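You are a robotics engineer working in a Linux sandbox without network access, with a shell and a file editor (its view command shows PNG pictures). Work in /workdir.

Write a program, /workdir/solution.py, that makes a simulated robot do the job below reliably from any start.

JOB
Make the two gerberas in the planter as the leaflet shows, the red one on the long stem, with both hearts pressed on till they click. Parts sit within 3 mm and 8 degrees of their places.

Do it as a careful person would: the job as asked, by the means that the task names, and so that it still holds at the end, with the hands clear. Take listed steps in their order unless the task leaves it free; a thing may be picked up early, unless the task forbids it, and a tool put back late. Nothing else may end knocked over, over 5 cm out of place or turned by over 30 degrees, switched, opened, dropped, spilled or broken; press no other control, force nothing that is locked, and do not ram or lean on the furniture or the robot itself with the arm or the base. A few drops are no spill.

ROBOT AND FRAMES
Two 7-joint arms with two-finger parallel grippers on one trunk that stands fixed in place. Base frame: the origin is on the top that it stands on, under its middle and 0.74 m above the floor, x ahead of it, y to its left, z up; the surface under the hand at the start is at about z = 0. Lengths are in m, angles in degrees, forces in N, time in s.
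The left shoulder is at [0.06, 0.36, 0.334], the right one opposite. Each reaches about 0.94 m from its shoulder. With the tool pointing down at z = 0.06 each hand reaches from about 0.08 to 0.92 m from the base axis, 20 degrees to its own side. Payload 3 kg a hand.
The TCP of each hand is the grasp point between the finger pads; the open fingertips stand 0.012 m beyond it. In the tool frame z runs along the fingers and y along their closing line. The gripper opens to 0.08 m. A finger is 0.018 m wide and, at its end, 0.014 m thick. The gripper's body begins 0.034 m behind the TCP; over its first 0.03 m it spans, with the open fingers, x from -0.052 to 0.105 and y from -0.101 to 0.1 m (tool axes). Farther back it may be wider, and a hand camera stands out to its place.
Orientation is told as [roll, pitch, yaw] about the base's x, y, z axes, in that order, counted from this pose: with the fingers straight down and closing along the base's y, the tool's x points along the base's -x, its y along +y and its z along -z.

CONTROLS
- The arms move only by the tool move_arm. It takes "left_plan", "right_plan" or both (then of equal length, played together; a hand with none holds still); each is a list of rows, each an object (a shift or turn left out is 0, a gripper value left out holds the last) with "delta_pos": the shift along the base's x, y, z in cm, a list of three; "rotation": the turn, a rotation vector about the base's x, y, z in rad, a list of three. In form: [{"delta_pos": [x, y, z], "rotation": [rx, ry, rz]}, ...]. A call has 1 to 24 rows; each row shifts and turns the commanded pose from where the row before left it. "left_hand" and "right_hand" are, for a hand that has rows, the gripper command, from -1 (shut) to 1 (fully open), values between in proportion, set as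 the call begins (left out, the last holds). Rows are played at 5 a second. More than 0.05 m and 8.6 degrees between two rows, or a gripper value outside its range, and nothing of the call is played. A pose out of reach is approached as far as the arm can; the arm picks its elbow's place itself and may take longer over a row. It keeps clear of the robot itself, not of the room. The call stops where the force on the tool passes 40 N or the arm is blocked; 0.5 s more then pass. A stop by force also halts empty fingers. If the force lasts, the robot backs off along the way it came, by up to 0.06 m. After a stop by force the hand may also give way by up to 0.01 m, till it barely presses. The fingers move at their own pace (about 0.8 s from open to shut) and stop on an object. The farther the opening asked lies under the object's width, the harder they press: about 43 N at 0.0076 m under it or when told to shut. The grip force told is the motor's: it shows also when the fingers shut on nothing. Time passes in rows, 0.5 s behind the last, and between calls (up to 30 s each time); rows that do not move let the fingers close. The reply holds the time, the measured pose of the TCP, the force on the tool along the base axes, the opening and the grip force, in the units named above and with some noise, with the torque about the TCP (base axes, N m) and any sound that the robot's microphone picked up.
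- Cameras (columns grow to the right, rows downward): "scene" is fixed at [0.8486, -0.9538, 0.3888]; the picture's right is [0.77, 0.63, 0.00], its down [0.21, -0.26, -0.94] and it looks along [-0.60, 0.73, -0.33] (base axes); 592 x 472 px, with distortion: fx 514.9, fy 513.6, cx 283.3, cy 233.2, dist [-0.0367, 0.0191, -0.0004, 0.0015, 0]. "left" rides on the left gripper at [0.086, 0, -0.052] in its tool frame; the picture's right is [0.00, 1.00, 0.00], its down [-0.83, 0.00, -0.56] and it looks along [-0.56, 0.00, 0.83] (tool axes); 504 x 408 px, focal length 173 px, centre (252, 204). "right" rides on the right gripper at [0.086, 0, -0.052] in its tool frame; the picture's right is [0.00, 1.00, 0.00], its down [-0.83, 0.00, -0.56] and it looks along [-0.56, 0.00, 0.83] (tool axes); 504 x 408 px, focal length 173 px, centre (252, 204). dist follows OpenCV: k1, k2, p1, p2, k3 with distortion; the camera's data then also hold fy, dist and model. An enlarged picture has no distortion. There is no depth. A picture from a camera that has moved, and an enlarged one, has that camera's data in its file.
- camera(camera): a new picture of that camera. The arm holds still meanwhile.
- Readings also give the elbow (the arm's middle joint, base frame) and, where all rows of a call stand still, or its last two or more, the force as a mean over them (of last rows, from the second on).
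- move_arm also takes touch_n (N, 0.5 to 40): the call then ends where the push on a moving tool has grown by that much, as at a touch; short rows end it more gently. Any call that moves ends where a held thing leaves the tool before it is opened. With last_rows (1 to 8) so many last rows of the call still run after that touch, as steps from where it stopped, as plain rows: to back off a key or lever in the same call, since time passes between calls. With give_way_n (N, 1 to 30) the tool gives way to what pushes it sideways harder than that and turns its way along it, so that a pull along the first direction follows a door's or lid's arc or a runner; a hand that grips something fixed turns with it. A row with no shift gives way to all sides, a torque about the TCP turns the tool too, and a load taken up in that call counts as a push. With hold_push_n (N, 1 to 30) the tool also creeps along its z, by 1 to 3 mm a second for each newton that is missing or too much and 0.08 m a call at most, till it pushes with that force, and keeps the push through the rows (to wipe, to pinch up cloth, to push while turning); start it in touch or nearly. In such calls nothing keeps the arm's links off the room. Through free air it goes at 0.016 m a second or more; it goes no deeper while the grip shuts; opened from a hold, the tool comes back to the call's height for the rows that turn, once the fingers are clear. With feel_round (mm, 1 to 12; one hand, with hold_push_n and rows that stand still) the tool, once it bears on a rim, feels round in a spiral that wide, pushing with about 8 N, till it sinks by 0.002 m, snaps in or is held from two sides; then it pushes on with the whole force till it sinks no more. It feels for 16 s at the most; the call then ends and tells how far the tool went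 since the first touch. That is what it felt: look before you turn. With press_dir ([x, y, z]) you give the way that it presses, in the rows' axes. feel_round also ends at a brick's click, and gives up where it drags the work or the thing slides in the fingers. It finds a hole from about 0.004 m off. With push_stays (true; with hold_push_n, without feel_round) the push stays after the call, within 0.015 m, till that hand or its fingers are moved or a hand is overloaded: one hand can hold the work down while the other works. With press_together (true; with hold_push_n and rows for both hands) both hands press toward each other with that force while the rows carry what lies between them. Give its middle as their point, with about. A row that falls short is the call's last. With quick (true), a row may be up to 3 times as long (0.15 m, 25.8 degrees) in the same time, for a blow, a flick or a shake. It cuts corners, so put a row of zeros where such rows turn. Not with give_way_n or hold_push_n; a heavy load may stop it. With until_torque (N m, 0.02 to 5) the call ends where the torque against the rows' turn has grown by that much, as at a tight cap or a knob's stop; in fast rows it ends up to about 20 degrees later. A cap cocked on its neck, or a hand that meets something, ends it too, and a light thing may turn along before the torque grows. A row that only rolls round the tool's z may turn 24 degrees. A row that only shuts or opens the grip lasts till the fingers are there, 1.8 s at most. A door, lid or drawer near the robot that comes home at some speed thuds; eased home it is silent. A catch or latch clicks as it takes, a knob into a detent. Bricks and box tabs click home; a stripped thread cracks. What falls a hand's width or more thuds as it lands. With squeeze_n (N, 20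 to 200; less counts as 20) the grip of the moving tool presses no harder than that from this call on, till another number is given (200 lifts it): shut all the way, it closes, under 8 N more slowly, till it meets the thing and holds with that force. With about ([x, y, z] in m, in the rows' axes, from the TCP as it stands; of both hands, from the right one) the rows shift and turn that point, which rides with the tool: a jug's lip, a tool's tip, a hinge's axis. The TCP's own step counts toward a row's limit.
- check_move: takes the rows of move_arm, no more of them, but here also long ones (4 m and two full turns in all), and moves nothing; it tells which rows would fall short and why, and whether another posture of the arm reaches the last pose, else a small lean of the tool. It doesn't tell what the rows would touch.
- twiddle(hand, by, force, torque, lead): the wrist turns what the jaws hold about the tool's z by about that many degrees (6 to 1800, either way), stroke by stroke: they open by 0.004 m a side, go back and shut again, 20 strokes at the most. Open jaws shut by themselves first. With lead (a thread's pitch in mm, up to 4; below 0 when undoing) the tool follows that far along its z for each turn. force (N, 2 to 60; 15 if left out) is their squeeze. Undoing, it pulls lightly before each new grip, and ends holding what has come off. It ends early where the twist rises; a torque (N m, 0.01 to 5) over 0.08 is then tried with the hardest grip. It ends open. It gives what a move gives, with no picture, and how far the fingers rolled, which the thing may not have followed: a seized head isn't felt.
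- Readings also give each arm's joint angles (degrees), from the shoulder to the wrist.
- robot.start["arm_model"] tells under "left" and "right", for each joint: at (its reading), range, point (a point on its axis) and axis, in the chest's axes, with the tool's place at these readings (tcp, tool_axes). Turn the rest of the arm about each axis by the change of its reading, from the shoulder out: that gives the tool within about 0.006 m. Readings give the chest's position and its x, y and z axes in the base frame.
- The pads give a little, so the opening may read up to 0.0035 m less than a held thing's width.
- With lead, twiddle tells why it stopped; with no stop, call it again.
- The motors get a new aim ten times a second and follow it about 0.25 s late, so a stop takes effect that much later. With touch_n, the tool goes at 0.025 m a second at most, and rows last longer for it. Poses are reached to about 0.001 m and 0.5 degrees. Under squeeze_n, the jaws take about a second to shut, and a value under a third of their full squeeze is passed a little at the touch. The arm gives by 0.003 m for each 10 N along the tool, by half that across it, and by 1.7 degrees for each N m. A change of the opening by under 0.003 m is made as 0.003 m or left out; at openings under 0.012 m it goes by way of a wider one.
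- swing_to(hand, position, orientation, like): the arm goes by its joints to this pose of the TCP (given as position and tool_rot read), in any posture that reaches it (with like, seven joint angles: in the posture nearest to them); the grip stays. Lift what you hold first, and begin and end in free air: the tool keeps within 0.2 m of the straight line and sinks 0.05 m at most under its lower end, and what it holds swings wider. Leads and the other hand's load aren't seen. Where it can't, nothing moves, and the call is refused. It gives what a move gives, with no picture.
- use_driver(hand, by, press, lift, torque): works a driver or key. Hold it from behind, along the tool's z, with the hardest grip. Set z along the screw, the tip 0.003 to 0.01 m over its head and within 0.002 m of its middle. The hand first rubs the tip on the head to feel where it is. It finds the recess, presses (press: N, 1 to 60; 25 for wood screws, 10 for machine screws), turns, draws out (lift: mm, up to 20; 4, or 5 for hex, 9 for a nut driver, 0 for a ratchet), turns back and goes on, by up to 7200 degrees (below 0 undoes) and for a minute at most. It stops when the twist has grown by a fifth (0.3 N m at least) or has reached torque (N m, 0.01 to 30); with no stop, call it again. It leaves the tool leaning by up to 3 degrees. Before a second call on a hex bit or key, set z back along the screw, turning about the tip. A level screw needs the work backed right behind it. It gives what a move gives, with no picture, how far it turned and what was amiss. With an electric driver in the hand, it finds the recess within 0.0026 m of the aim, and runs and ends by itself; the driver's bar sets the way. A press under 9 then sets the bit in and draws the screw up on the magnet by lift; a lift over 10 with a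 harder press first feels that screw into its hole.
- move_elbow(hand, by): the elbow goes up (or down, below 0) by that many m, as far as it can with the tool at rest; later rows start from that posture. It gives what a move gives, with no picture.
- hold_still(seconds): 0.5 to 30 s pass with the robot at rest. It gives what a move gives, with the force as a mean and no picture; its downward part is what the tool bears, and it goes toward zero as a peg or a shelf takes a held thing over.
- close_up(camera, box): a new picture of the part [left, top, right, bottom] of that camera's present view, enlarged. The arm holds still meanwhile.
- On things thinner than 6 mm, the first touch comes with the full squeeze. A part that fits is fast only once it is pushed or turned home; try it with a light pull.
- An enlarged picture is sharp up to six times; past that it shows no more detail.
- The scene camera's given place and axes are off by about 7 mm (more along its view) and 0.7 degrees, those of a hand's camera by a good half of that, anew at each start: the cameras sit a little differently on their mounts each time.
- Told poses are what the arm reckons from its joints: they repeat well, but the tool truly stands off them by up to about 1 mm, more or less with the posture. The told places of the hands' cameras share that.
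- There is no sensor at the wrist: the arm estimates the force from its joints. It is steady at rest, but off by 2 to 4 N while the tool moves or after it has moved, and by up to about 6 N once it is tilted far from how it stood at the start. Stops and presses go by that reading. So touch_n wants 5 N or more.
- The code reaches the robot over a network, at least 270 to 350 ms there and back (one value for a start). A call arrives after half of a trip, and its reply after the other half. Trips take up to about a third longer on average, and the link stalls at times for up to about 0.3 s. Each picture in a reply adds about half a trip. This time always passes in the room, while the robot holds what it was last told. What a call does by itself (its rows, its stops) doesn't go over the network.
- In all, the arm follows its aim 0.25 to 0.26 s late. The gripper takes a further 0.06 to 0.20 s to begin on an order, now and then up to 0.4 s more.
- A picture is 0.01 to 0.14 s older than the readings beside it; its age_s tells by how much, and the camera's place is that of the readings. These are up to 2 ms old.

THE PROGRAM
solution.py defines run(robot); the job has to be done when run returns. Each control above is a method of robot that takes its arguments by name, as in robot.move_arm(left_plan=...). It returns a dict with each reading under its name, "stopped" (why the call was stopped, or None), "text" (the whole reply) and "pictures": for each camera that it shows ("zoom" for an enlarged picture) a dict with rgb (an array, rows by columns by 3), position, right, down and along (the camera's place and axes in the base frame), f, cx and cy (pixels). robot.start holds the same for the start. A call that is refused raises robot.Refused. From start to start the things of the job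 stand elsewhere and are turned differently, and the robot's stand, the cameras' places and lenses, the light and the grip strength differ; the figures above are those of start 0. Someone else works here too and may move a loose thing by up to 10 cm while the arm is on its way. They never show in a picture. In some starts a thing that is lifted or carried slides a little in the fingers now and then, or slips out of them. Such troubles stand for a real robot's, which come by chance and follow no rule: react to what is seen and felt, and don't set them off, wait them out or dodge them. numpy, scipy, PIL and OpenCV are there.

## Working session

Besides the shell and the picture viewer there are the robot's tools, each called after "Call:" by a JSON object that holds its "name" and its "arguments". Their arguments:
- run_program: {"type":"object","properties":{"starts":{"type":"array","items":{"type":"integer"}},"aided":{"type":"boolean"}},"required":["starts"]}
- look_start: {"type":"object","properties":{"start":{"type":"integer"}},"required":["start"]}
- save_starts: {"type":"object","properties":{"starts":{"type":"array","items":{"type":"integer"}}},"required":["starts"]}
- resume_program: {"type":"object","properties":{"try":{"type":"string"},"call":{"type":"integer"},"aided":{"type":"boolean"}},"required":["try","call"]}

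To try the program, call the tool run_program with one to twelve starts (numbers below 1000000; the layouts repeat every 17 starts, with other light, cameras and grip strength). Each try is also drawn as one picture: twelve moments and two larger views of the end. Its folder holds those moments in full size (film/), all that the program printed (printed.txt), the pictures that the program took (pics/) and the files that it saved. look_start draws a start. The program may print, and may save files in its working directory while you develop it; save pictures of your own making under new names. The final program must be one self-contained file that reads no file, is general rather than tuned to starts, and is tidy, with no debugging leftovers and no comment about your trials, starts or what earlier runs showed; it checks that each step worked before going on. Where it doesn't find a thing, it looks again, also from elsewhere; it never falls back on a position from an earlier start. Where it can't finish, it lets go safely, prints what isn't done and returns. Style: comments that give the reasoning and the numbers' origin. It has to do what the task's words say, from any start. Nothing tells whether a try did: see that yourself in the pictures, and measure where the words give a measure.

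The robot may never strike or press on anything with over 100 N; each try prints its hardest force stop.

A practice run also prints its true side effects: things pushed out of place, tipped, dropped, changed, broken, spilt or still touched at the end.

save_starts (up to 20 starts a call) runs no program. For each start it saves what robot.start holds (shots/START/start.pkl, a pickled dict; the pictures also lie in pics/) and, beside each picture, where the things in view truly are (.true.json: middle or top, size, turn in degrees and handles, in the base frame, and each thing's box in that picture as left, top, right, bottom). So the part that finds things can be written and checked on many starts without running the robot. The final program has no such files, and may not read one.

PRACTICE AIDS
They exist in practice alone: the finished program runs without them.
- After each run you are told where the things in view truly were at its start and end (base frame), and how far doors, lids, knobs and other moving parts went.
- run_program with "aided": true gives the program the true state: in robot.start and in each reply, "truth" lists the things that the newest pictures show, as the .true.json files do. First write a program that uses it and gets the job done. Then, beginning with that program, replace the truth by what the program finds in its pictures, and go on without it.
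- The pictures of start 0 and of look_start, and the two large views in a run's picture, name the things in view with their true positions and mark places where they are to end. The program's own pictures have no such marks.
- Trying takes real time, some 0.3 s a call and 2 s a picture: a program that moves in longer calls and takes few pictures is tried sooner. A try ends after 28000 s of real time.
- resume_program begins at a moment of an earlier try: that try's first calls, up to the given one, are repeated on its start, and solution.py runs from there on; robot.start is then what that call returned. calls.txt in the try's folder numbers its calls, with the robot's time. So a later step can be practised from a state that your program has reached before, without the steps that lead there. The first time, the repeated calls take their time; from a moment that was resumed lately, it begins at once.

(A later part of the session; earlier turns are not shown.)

```bash
cd /workdir; wc -l src/*.py; cat src/a_kin.py
```

```text
  236 src/a_kin.py
  252 src/b_plan.py
  158 src/c_fit.py
  220 src/d_hand.py
  198 src/e_find.py
  551 src/f_job.py
 1615 total
from collections import namedtuple

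import cv2
import numpy as np
from scipy.ndimage import map_coordinates
from scipy.optimize import least_squares, minimize
from scipy.sparse.csgraph import dijkstra
from scipy.spatial.transform import Rotation

UP = np.array([0.0, 0.0, 1.0])
CLOSING = np.array([0.0, 1.0, 0.0])         # the fingers' closing line, in the tool's axes
TOOL_DOWN = np.diag([-1.0, 1.0, -1.0])      # the tool's axes at roll = pitch = yaw = 0


# ---------------------------------------------------------------- geometry

def unit(v):
    v = np.asarray(v, float)
    return v / np.maximum(np.linalg.norm(v, axis=-1, keepdims=True), 1e-12)


def dot(a, b):
    return np.sum(a * b, axis=-1)


def turn(axis, angle):
    """Rotation matrices about the coordinate axis 0, 1 or 2; the angle may be an array."""
    angle = np.asarray(angle, float)
    i, j = (axis + 1) % 3, (axis + 2) % 3
    m = np.zeros(angle.shape + (3, 3))
    m[..., axis, axis] = 1
    m[..., i, i] = m[..., j, j] = np.cos(angle)
    m[..., j, i] = np.sin(angle)
    m[..., i, j] = -np.sin(angle)
    return m


def tool_axes(yaw, pitch=0.0):
    """The tool turned by yaw and leaning about its closing line; a pitch above 0 lifts the camera."""
    return turn(2, yaw) @ turn(1, pitch) @ TOOL_DOWN


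def heading(angle):
    return np.array([np.cos(angle), np.sin(angle), 0.0])


def level(v):
    return v * np.array([1.0, 1.0, 0.0])


def apart(a, b):
    """Distance along the table."""
    return np.linalg.norm(level(a - b), axis=-1)


def across(axis):
    """Two unit vectors square to an axis."""
    first = unit(np.cross(axis, np.eye(3)[np.argmin(abs(axis))]))
    return np.array([first, np.cross(axis, first)])


# ---------------------------------------------------------------- the arms

class Arm:
    """Kinematics and outline of one arm. Joint angles are in radians and unmirrored."""

    def __init__(self, name, start):
        model = start["arm_model"][name]
        point, axis = np.array(model["point"]), np.array(model["axis"])
        self.name = name
        self.shoulder = np.array(start["chest position"]) + point[0]
        # One arm counts its roll joints the other way round.
        mirror = np.sign(axis[0][2])
        self.sign = np.array([mirror, 1, mirror, 1, mirror, 1, mirror])
        limits = np.radians(model["range"]) * self.sign[:, None]
        self.low, self.high = limits.min(1), limits.max(1)
        self.upper = np.linalg.norm(point[2] - point[1])
        self.crank = np.linalg.norm(point[3] - point[2])
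        self.fore = abs((point[4] - point[3]) @ axis[4])
        self.length = abs((np.array(model["tcp"]) - point[5]) @ axis[6])
        self.offset = np.linalg.norm(np.cross(point[6] - point[5], axis[6]))

    def frames(self, q):
        """Origin and axes of the seven links; the last is the tool's, with the TCP as origin."""
        q = np.asarray(q, float)
        steps = [(0, 0, 0), (0, 0, 0), (0, 0, self.upper), (self.crank, 0, 0),
                 (-self.crank, 0, self.fore), (0, 0, 0), (-self.offset, 0, self.length)]
        p, r, out = self.shoulder + np.zeros(q.shape[:-1] + (3,)), np.eye(3), []
        for k, step in enumerate(steps):
            p = p + r @ np.array(step, float)
            r = r @ turn(1 if k % 2 else 2, q[..., k])
            out.append((p, r))
        return out

    def facing(self, tcp, z):
        """The way square to the tool's z that, seen from above, leads to the shoulder."""
        back = level(self.shoulder - tcp)
        back = back - UP * (dot(back, z) / np.minimum(z[..., 2], -0.1))[..., None]
        return unit(back - z * dot(back, z)[..., None])

    def solve(self, tcp, axes, swivel):
        """Joints for tool poses (arrays broadcast), and their room to the nearest limit (below 0: none).

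        The swivel turns the wrist about the tool's z, away from where it faces the shoulder;
        that fixes the arm's one spare freedom, and 0 is the elbow straight up."""
        swivel = np.asarray(swivel, float)[..., None]
        x, z = axes[..., 0], axes[..., 2]
        back = self.facing(tcp, z)
        x6 = back * np.cos(swivel) + np.cross(z, back) * np.sin(swivel)
        y6 = np.cross(z, x6)
        z = z + 0 * x6
        reach = tcp - self.length * z + self.offset * x6 - self.shoulder
        d = np.linalg.norm(reach, axis=-1)
        a, b = np.hypot(self.upper, self.crank), np.hypot(self.fore, self.crank)
        bend_a, bend_b = np.arctan2(self.crank, self.upper), np.arctan2(self.crank, self.fore)
        cos_elbow = (d * d - a * a - b * b) / (2 * a * b)
        q4 = np.arccos(np.clip(cos_elbow, -1, 1)) + bend_a + bend_b
        # The forearm lies on a cone round the line from shoulder to wrist, square to the wrist's axis.
        cone = np.arccos(np.clip((d * d + b * b - a * a) / (2 * d * b), -1, 1)) + bend_b
        u = unit(reach)
        ux, uz = dot(u, x6), dot(u, z)
        cos_wrist = np.cos(cone) / np.hypot(ux, uz)
        q6 = np.arctan2(-ux, uz) - np.arccos(np.clip(cos_wrist, -1, 1))
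        z5 = z * np.cos(q6)[..., None] - x6 * np.sin(q6)[..., None]
        y4 = unit(np.cross(u, z5))
        x4 = np.cross(y4, z5)
        q5 = np.arctan2(-dot(y6, x4), dot(y6, y4))
        z3 = z5 * np.cos(q4)[..., None] - x4 * np.sin(q4)[..., None]
        q7 = np.arctan2(dot(x, y6), dot(x, x6))
        q7 = (q7 - self.low[6] + 0.2) % (2 * np.pi) + self.low[6] - 0.2
        # Of the two shoulder postures take the one that faces the wrist.
        side = np.where(dot(z3[..., :2], reach[..., :2]) < 0, -1.0, 1.0)
        q1 = np.arctan2(side * z3[..., 1], side * z3[..., 0])
        q2 = side * np.arccos(np.clip(z3[..., 2], -1, 1))
        y2 = np.stack([-np.sin(q1), np.cos(q1), 0 * q1], -1)
        q3 = np.arctan2(-dot(y4, np.cross(y2, z3)), dot(y4, y2))
        q = np.stack(np.broadcast_arrays(q1, q2, q3, q4, q5, q6, q7), -1)
        return q, np.where((abs(cos_elbow) < 1) & (abs(cos_wrist) < 1), self.play(q), -1.0)

    def play(self, q):
        return np.minimum(q - self.low, self.high - q).min(-1)

    def track(self, q, shift):
        """Joints after the tool has gone straight by a shift, as in rows, where the arm moves them as little as it can.

        Also their least room on the way; none near a dead point, where they have to rush and the arm
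        would swing its elbow wide. Elsewhere a joint turns by under 5 degrees for a centimetre."""
        def step(q):
            frames = self.frames(q)
            axis = np.stack([axes[..., 1 if k % 2 else 2] for k, (_, axes) in enumerate(frames)], -2)
            lever = frames[6][0][..., None, :] - np.stack([origin for origin, _ in frames], -2)
            rates = np.concatenate([np.cross(axis, lever), axis], -1)
            return (rates @ np.linalg.solve(np.swapaxes(rates, -1, -2) @ rates + 1e-8 * np.eye(6), twist))[..., 0]

        count = int(np.linalg.norm(shift, axis=-1).max() / 0.035) + 1
        twist, room = np.concatenate([shift, 0 * shift], -1)[..., None] / count, self.play(q)
        for _ in range(count):
            change = step(q + step(q) / 2)
            q = q + change
            calm = abs(change).max(-1) < 0.01 + 9 * np.linalg.norm(shift, axis=-1) / count
            room = np.where(calm, np.minimum(room, self.play(q)), -1.0)
        return q, room

    def balls(self, q, opening=0.05, load=()):
        """Middles and radii of balls that cover the arm, and the link that each belongs to.
        The fingers count as link 7; the load, given as (x, y, z, radius) in the tool's axes, as link 8."""
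        fingers = [(7, x, side * (opening / 2 + out), z, radius) for side in (-1, 1)
                   for x, out, z, radius in FINGER_BALLS]
        table = np.array(ARM_BALLS + fingers + [(8, *ball) for ball in load])
        link = table[:, 0].astype(int)
        middles = [origin[..., None, :] + table[np.minimum(link, 6) == k, 1:4] @ np.swapaxes(axes, -1, -2)
                   for k, (origin, axes) in enumerate(self.frames(q))]
        return np.concatenate(middles, -2), table[:, 4], link


# (link, x, y, z, radius) in the links' axes, as the castings and the hand measure in the scene camera.
ARM_BALLS = (
    [(0, 0, y, z, 0.062) for y, z in ((0, -0.16), (-0.01, -0.1), (-0.04, -0.04), (-0.07, 0))]
    + [(1, 0, y, z, 0.06) for y, z in ((0.07, 0), (0.04, 0.05), (0, 0.11), (0, 0.17))]
    + [(2, x, y, z, 0.058) for x, y, z in ((0, 0, -0.09), (0.035, 0.03, -0.04), (0.082, 0.055, 0))]
    + [(3, x, y, z, 0.058) for x, y, z in ((0, -0.055, 0), (-0.04, -0.03, 0.04), (-0.082, 0, 0.09))]
    + [(4, 0, y, z, r) for y, z, r in ((0, -0.23, 0.058), (0.035, -0.18, 0.05), (0.065, -0.13, 0.04),
                                       (0.08, -0.07, 0.042), (0.08, 0, 0.05), (0.035, 0, 0.05))]
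    + [(5, x, 0, z, r) for x, z, r in ((0, 0, 0.055), (-0.088, -0.03, 0.052), (-0.088, 0.02, 0.052),
                                       (-0.088, 0.07, 0.048))]
    + [(6, 0, y, -0.054, 0.022) for y in (-0.079, -0.053, -0.026, 0, 0.026, 0.053, 0.079)]
    + [(6, 0, y, -0.08, 0.028) for y in (-0.073, -0.037, 0, 0.037, 0.073)]
    + [(6, x, y, -0.043, 0.01) for x in (-0.009, 0.009) for y in (-0.092, 0.092)]
    + [(6, -0.036, 0, -0.06, 0.021), (6, -0.036, 0, -0.076, 0.021), (6, 0.092, 0, -0.062, 0.023),
       (6, 0.065, 0, -0.095, 0.016), (6, 0, 0, -0.12, 0.046), (6, 0, -0.06, -0.122, 0.026),
       (6, 0, 0.06, -0.122, 0.026)])
# (x, distance outward from the pad, z, radius): a finger is 18 mm wide and thickens towards its root.
FINGER_BALLS = ((0, 0.007, 0.002, 0.01), (0, 0.009, -0.01, 0.012), (0, 0.014, -0.025, 0.015))


def to_box(points, middle, axes, half):
    """Distance from points to a box (below 0 inside)."""
    over = abs((points - middle) @ axes) - half
    return np.linalg.norm(np.maximum(over, 0), axis=-1) + np.minimum(over.max(-1), 0)


def to_rod(points, a, b, radius):
    """Distance from points to a rod with round ends."""
    a, b = np.asarray(a, float), np.asarray(b, float)
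    t = np.clip((points - a) @ (b - a) / max((b - a) @ (b - a), 1e-12), 0, 1)
    return np.linalg.norm(points - a - t[..., None] * (b - a), axis=-1) - radius


def to_drum(points, foot, radius, height, axis=UP):
    """Distance from points to a cylinder."""
    up = (points - foot) @ axis
    side = np.linalg.norm(points - foot - up[..., None] * axis, axis=-1) - radius
    end = abs(up - height / 2) - height / 2
    return np.hypot(np.maximum(side, 0), np.maximum(end, 0)) + np.minimum(np.maximum(side, end), 0)


def to_mast(points):
    """Distance to the robot's camera mast on the base axis: foot, plate and leaning pole (measured in pictures)."""
    return np.minimum.reduce([
        to_drum(points, np.zeros(3), 0.05, 0.065), to_drum(points, np.zeros(3), 0.034, 0.09),
        to_box(points, np.array([-0.018, 0, 0.101]), np.eye(3), np.array([0.096, 0.025, 0.012])),
        to_rod(points, (0, 0, 0.11), (-0.19, 0, 0.95), 0.021)])


def to_plinth(points, shoulder):
    """Distance to the fixed casting under a shoulder, which reaches 0.155 m back."""
    foot = level(shoulder)
    return np.minimum.reduce([
        to_drum(points, foot, 0.062, 0.15), to_drum(points, foot, 0.078, 0.06),
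        to_box(points, foot + [-0.085, 0, 0.045], np.eye(3), np.array([0.07, 0.075, 0.045])),
        to_box(points, foot + [-0.085, 0, 0.008], np.eye(3), np.array([0.07, 0.097, 0.008]))])


def to_guard(points, shoulder):
    """Distance to the drum round an arm's foot that the robot itself keeps the hands out of (as check_move tells)."""
    return to_drum(points, level(shoulder), 0.098, 0.16)
```

```bash
cd /workdir; cat src/b_plan.py
```

```text
# ---------------------------------------------------------------- the things

# Sizes as the kit measures in enlarged pictures; width is what the fingers close on.
Kind = namedtuple("Kind", "name colour radius height width")
SHORT_STEM = Kind("short stem", "green", 0.0085, 0.131, 0.006)
LONG_STEM = Kind("long stem", "green", 0.0085, 0.166, 0.006)
SEPAL = Kind("sepal ring", "green", 0.0265, 0.011, 0.019)
LARGE_YELLOW = Kind("large yellow ring", "yellow", 0.0455, 0.011, 0.019)
LARGE_RED = Kind("large red ring", "red", 0.0455, 0.011, 0.019)
SMALL_YELLOW = Kind("small yellow ring", "yellow", 0.0325, 0.011, 0.019)
SMALL_RED = Kind("small red ring", "red", 0.0325, 0.011, 0.019)
HEART = Kind("heart", "brown", 0.0142, 0.014, 0.028)
STEMS = (SHORT_STEM, LONG_STEM)
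# The leaflet's steps, each for the yellow and then the red flower: the hand then meets less in its way.
STEPS = (STEMS, (SEPAL, SEPAL), (LARGE_YELLOW, LARGE_RED), (SMALL_YELLOW, SMALL_RED), (HEART, HEART))

PLANTER = np.array([0.214, 0.074, 0.052])
BLOCK = np.array([0.17, 0.06, 0.03])
SOCKET_DEPTH = 0.032
PIN = 0.041             # a stem's thin end above its collar, which takes the rings and the heart
LEAFLET_WIDTH, LEAFLET_HEIGHT, LEAFLET_DEPTH = 0.42, 0.265, 0.19
LEAFLET_LEAN = np.radians(30)
STORE_FRONT, STORE_HEIGHT = 0.09, 0.11      # the strip along the wall, behind the leaflet's line, where tape and pens are kept


class Part:
    """A part of the kit: the middle of its top, and the way that its top faces."""

    def __init__(self, kind, point, axis=UP):
        self.kind, self.point, self.axis = kind, np.array(point, float), np.array(axis, float)

    def foot(self):
        return self.point - self.axis * self.kind.height

    def middle(self):
        return self.point - self.axis * self.kind.height / 2

    def distance(self, points):
        if self.kind in STEMS:
            return to_rod(points, self.foot(), self.point, 0.007)
        return to_drum(points, self.foot(), self.kind.radius, self.kind.height, self.axis)

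    def balls(self):
        if self.kind in STEMS:
            return [(*p, 0.009) for p in np.linspace(self.foot() + 0.008 * self.axis, self.point, 9)]
        rim = np.array([heading(a)[:2] for a in np.arange(10) * np.pi / 5]) @ across(self.axis)
        return [(*p, 0.009) for p in self.foot() + 0.005 * self.axis + rim * (self.kind.radius - 0.008)]


def as_gripped(kind, pitch):
    """Where a standing part is to lie in the tool's axes, for a tool at this pitch."""
    axis = np.array([np.sin(pitch), 0, -np.cos(pitch)])
    if kind in STEMS:
        return Part(kind, 0.018 * axis, axis)       # the pads then lie wholly on the pin
    # The fingers' lowest corner stays just over the table or the 4 mm of petals. A leaning finger
    # is shifted, so that its 18 mm wide end crosses the part's axis nearer to that corner.
    lowest = 0.0025 if kind is HEART else 0.0048
    inset = 0.009 - 0.0045 * min(abs(pitch) / 0.45, 1)
    crossing = np.array([np.sign(pitch) * (inset - 0.009), 0, 0.012])
    return Part(kind, crossing + axis * (kind.height - lowest - inset * abs(np.sin(pitch))), axis)


class Room:
    """What stands on the table, as far as it is known."""

    def __init__(self):
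        self.leaflet = None     # middle of its lower edge, the way to the wall, half its width
        self.planter = None     # middle of its top, yaw
        self.block = None
        self.parts = []
        self.floor = 0.0        # the height to keep above

    def to_leaflet(self, points):
        """Distance to the leaflet, its prop and the strip along the wall."""
        middle, back, half = self.leaflet
        p = points - middle
        face = p[..., 2] * np.sin(LEAFLET_LEAN) - p @ back * np.cos(LEAFLET_LEAN)
        sheet = np.maximum.reduce([face, p[..., 2] - LEAFLET_HEIGHT, abs(p @ np.cross(UP, back)) - half]) - 0.004
        return np.minimum(sheet, np.maximum(STORE_FRONT - p @ back, p[..., 2] - STORE_HEIGHT))

    def to_wall(self, points):
        """Distance to the wall behind the leaflet, which may stand 7 degrees askew to it."""
        middle, back, _ = self.leaflet
        p = points - middle
        return LEAFLET_DEPTH - p @ back - 0.12 * abs(p @ np.cross(UP, back))

    def distance(self, points, skip=()):
        found = [to_mast(points), self.to_leaflet(points)]
        for box, size in ((self.planter, PLANTER), (self.block, BLOCK)):
            if box is not None and not any(box is other for other in skip):
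                found.append(to_box(points, level(box[0]) + UP * size[2] / 2, turn(2, box[1]), size / 2))
        found += [part.distance(points) for part in self.parts if not any(part is other for other in skip)]
        return np.minimum.reduce(found)


# ---------------------------------------------------------------- planning

AMPLE = 0.03            # a gap that covers swing_to's landing up to 5 degrees off the posture asked
SCANT = 0.002           # the least gap at a place that has been measured from close by
PLAY = 0.08             # joints keep this far (4.5 degrees) off their stops, lest the arm swing its elbow to help them
YAWS = np.radians(np.arange(0, 360, 5))

# axes: the ways that the tool may be turned. places and aside give, for such axes, the TCP places that
# must be and one that had better be clear. scene: what gaps() has to know.
Route = namedtuple("Route", "axes places aside scene")
Posture = namedtuple("Posture", "worth gap q axes")


def between_balls(points, radii, others, other_radii):
    """For each ball, the gap to the nearest of some other balls (leading dimensions broadcast)."""
    square = dot(points, points)[..., None] + dot(others, others)[..., None, :]
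    square = square - 2 * points @ np.swapaxes(others, -1, -2)
    return (np.sqrt(np.maximum(square, 0)) - other_radii).min(-1) - radii


def gaps(room, hand, q, load=(), skip=(), opening=None, other_q=None, low=False):
    """The least gap between an arm in postures q and everything else.

    Without other_q, only that of the other arm counts which can't be turned away.
    With low, the fingers and their load may come down to the table."""
    arm, other = hand.arm, hand.other.arm
    balls, radii, link = arm.balls(q, hand.opening if opening is None else opening, load)
    b, r, k = balls[..., link >= 2, :], radii[link >= 2], link[link >= 2]
    # The wall can't be nearer than the shoulders' own room for turning.
    slack = max(0.2 - min(room.to_wall(arm.shoulder), room.to_wall(other.shoulder)), 0)
    gap = np.minimum.reduce([
        room.distance(b, skip), room.to_wall(b) + slack, b[..., 2] - room.floor + low * (k >= 7),
        to_plinth(b, arm.shoulder), to_plinth(b, other.shoulder)]) - r
    # The guard is no solid thing, so a third of the gap will do there; it leaves the load alone.
    guard = np.minimum(to_guard(b, arm.shoulder), to_guard(b, other.shoulder)) - r
    gap = np.minimum(gap, np.where((k >= 5) & (k <= 7), 3 * guard, 1))
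    # Between the arms the guard wants some 13 mm.
    if other_q is None:
        gap = np.minimum(gap, to_rod(b, other.shoulder - 0.2 * UP, other.shoulder, 0.085) - r)
    else:
        gap = np.minimum(gap, between_balls(b, r, *other.balls(other_q, 0.08)[:2]) - 0.013)
    own = between_balls(b[..., k >= 5, :], r[k >= 5], balls[..., link <= 1, :], radii[link <= 1])
    # The arm may shift its elbow a little as it sees fit, so the links round it need 1 cm more.
    return np.minimum((gap - 0.01 * (k <= 3)).min(-1), own.min(-1))


def postures(room, hand, route):
    """Postures for following a route, the best first; but none near a pose in which this step has gone wrong."""
    steep = route.axes[:, 2, 2].max() < -0.5
    swivels = np.radians([0, -15, 15, -30, 30, -50, 50] if steep else np.arange(-180, 180, 20))
    axes, swivel = np.repeat(route.axes, len(swivels), 0), np.tile(swivels, len(route.axes))
    places = np.array([np.broadcast_to(place, (len(axes), 3)) for place in route.places(axes)])
    q, free = hand.arm.solve(places[0], axes, swivel)
    ok = free > PLAY
    for place, turned in hand.shunned:
        ok &= (np.linalg.norm(places[-1] - place, axis=1) > 0.03) | (np.linalg.norm(axes - turned, axis=(1, 2)) > 0.2)
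    if not ok.any():
        return []
    q, axes, swivel, free = [q[ok]], axes[ok], swivel[ok], free[ok]
    for shift in np.diff(places[:, ok], axis=0):
        moved, play = hand.arm.track(q[-1], shift)
        q, free = q + [moved], np.minimum(free, play)
    q = np.array(q)
    gap = np.where(free > PLAY, gaps(room, hand, q, low=True, **route.scene).min(0), -1)
    # With its elbow high, the arm has the most room.
    sag = abs(swivel) if steep else 4 * (0.65 - hand.arm.frames(q[-1])[3][0][:, 2])
    worth = (np.minimum(gap, AMPLE) + 0.1 * np.minimum(gap, 0.06) + 0.03 * np.minimum(free, 0.3)
             - 0.008 * sag - 0.0005 * abs(q[0, :, 6] - hand.q[6]))
    if route.aside:
        extra, free = hand.arm.track(q[0], route.aside(axes) - places[0, ok])
        worth += 0.4 * np.clip(gaps(room, hand, extra, low=True, **route.scene), 0, 0.02) * (free > PLAY)
    return [Posture(worth[i], gap[i], q[:, i], axes[i]) for i in np.argsort(-worth) if gap[i] > SCANT]


def high_stations(arm, rolls):
    """Postures with the tool pointing down from above the flowers, all round the shoulder."""
    stations = []
    for angle in np.radians(np.arange(-150, 151, 25)):
        ring = level(arm.shoulder) + np.array([r * heading(angle) + z * UP for r in (0.36, 0.52) for z in (0.3, 0.45)])
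        solved, free = arm.solve(ring, tool_axes(angle), np.zeros(1))
        stations += [np.append(q[:6], q7) for q in solved[free > PLAY] for q7 in rolls]
    return np.array(stations)


def joint_path(room, hand, goal, **scene):
    """Postures that lead to the goal by straight moves of the joints, or None.

    The direct move is tried first; else the shortest way over stations high above the table,
    of which only the legs that the search asks for are checked."""
    arm, start = hand.arm, hand.q
    scene = dict(scene, other_q=hand.other.q)
    stations = [start, goal]
    for q in (start, goal):
        tcp, axes = arm.frames(q)[6]
        ups = tcp + np.array([UP, -axes[:, 2]]) * np.array([0.06, 0.13, 0.24])[:, None, None]
        solved, free = arm.solve(ups.reshape(-1, 1, 3), axes, np.array([-0.5, 0, 0.5]))
        stations += list(solved[free > PLAY])
    stations = np.vstack([stations, high_stations(arm, (start[6], goal[6]))])
    own_gap = gaps(room, hand, stations, **scene)
    for margin in (AMPLE, 0.018, 0.008):
        keep = np.flatnonzero((own_gap > margin) | (np.arange(len(stations)) < 2))
        nodes, need = stations[keep], np.minimum(own_gap[keep] - 0.003, margin)
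        cost = np.linalg.norm((nodes[:, None] - nodes) * [1, 1, 0.7, 0.7, 0.4, 0.4, 0.2], axis=-1) + 0.3
        checked = set()
        for _ in range(300):
            length, before = dijkstra(cost, indices=1, return_predecessors=True)
            if not np.isfinite(length[0]):
                break
            way = [0]
            while way[-1] != 1:
                way.append(before[way[-1]])
            for i, j in zip(way, way[1:]):
                if (i, j) not in checked:
                    line = np.linspace(nodes[i], nodes[j], int(abs(nodes[i] - nodes[j]).max() / 0.04) + 2)
                    # A tight end excuses a tight gap only near itself.
                    travel = np.linspace(0, cost[i, j] - 0.3, len(line))
                    least = np.minimum(np.minimum(need[i] + 0.04 * travel, need[j] + 0.04 * travel[::-1]), margin)
                    if (gaps(room, hand, line, **scene) < least).any():
                        cost[i, j] = cost[j, i] = 0         # 0 means no leg
                        break
                    checked.add((i, j))
            else:
                return nodes[way[1:]]
    return None


def arms_apart(hand, q, theirs):
    """For each ball of an arm in postures q, its gap to the other arm in any of its postures."""
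    others, other_radii, link = hand.other.arm.balls(theirs)
    others, other_radii = others[:, link >= 2].reshape(-1, 3), np.tile(other_radii[link >= 2], len(theirs))
    return between_balls(*hand.arm.balls(q, 0.08)[:2], others, other_radii)


def in_its_sweep(hand, q):
    """Whether an arm in postures q is within 4 cm of where the other shoulder (0.13 m wide of its axis) turns."""
    balls, radii, _ = hand.arm.balls(q, 0.08)
    shoulder = hand.other.arm.shoulder
    return (to_rod(balls, shoulder - 0.05 * UP, shoulder + 0.1 * UP, 0.13) - radii).min(-1) < 0.04


def held_high(q1, q7=0.0):
    """The arm raised over its shoulder, with the tool pointing down from 0.76 m: above all the work."""
    return np.array([q1, -0.15, 0, 1.0, 0, np.pi - 0.85, q7])


def rest_postures(room, hand, keep_clear):
    """Postures in which an idle arm waits, best first, with their gaps to the other arm's postures.
    What matters most is that the wide shoulder turns its narrow side to the work."""
    q = np.array([held_high(q1) for q1 in np.radians(np.arange(-130, 131, 10))])
    free = gaps(room, hand, q, other_q=hand.other.q, opening=0.08)
    each = arms_apart(hand, q, keep_clear)
    # The shoulder (the first 8 balls) can't get far away; the rest of the arm should.
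    worth = (np.minimum(each.min(1), 0.05) + 0.2 * np.minimum(each[:, 8:].min(1), 0.15) + 0.3 * np.minimum(free, 0.05)
             - 0.004 * abs(q[:, 0] - hand.q[0]))
    return [(q[i], each[i].min()) for i in np.argsort(-worth) if free[i] > 0.01]
```

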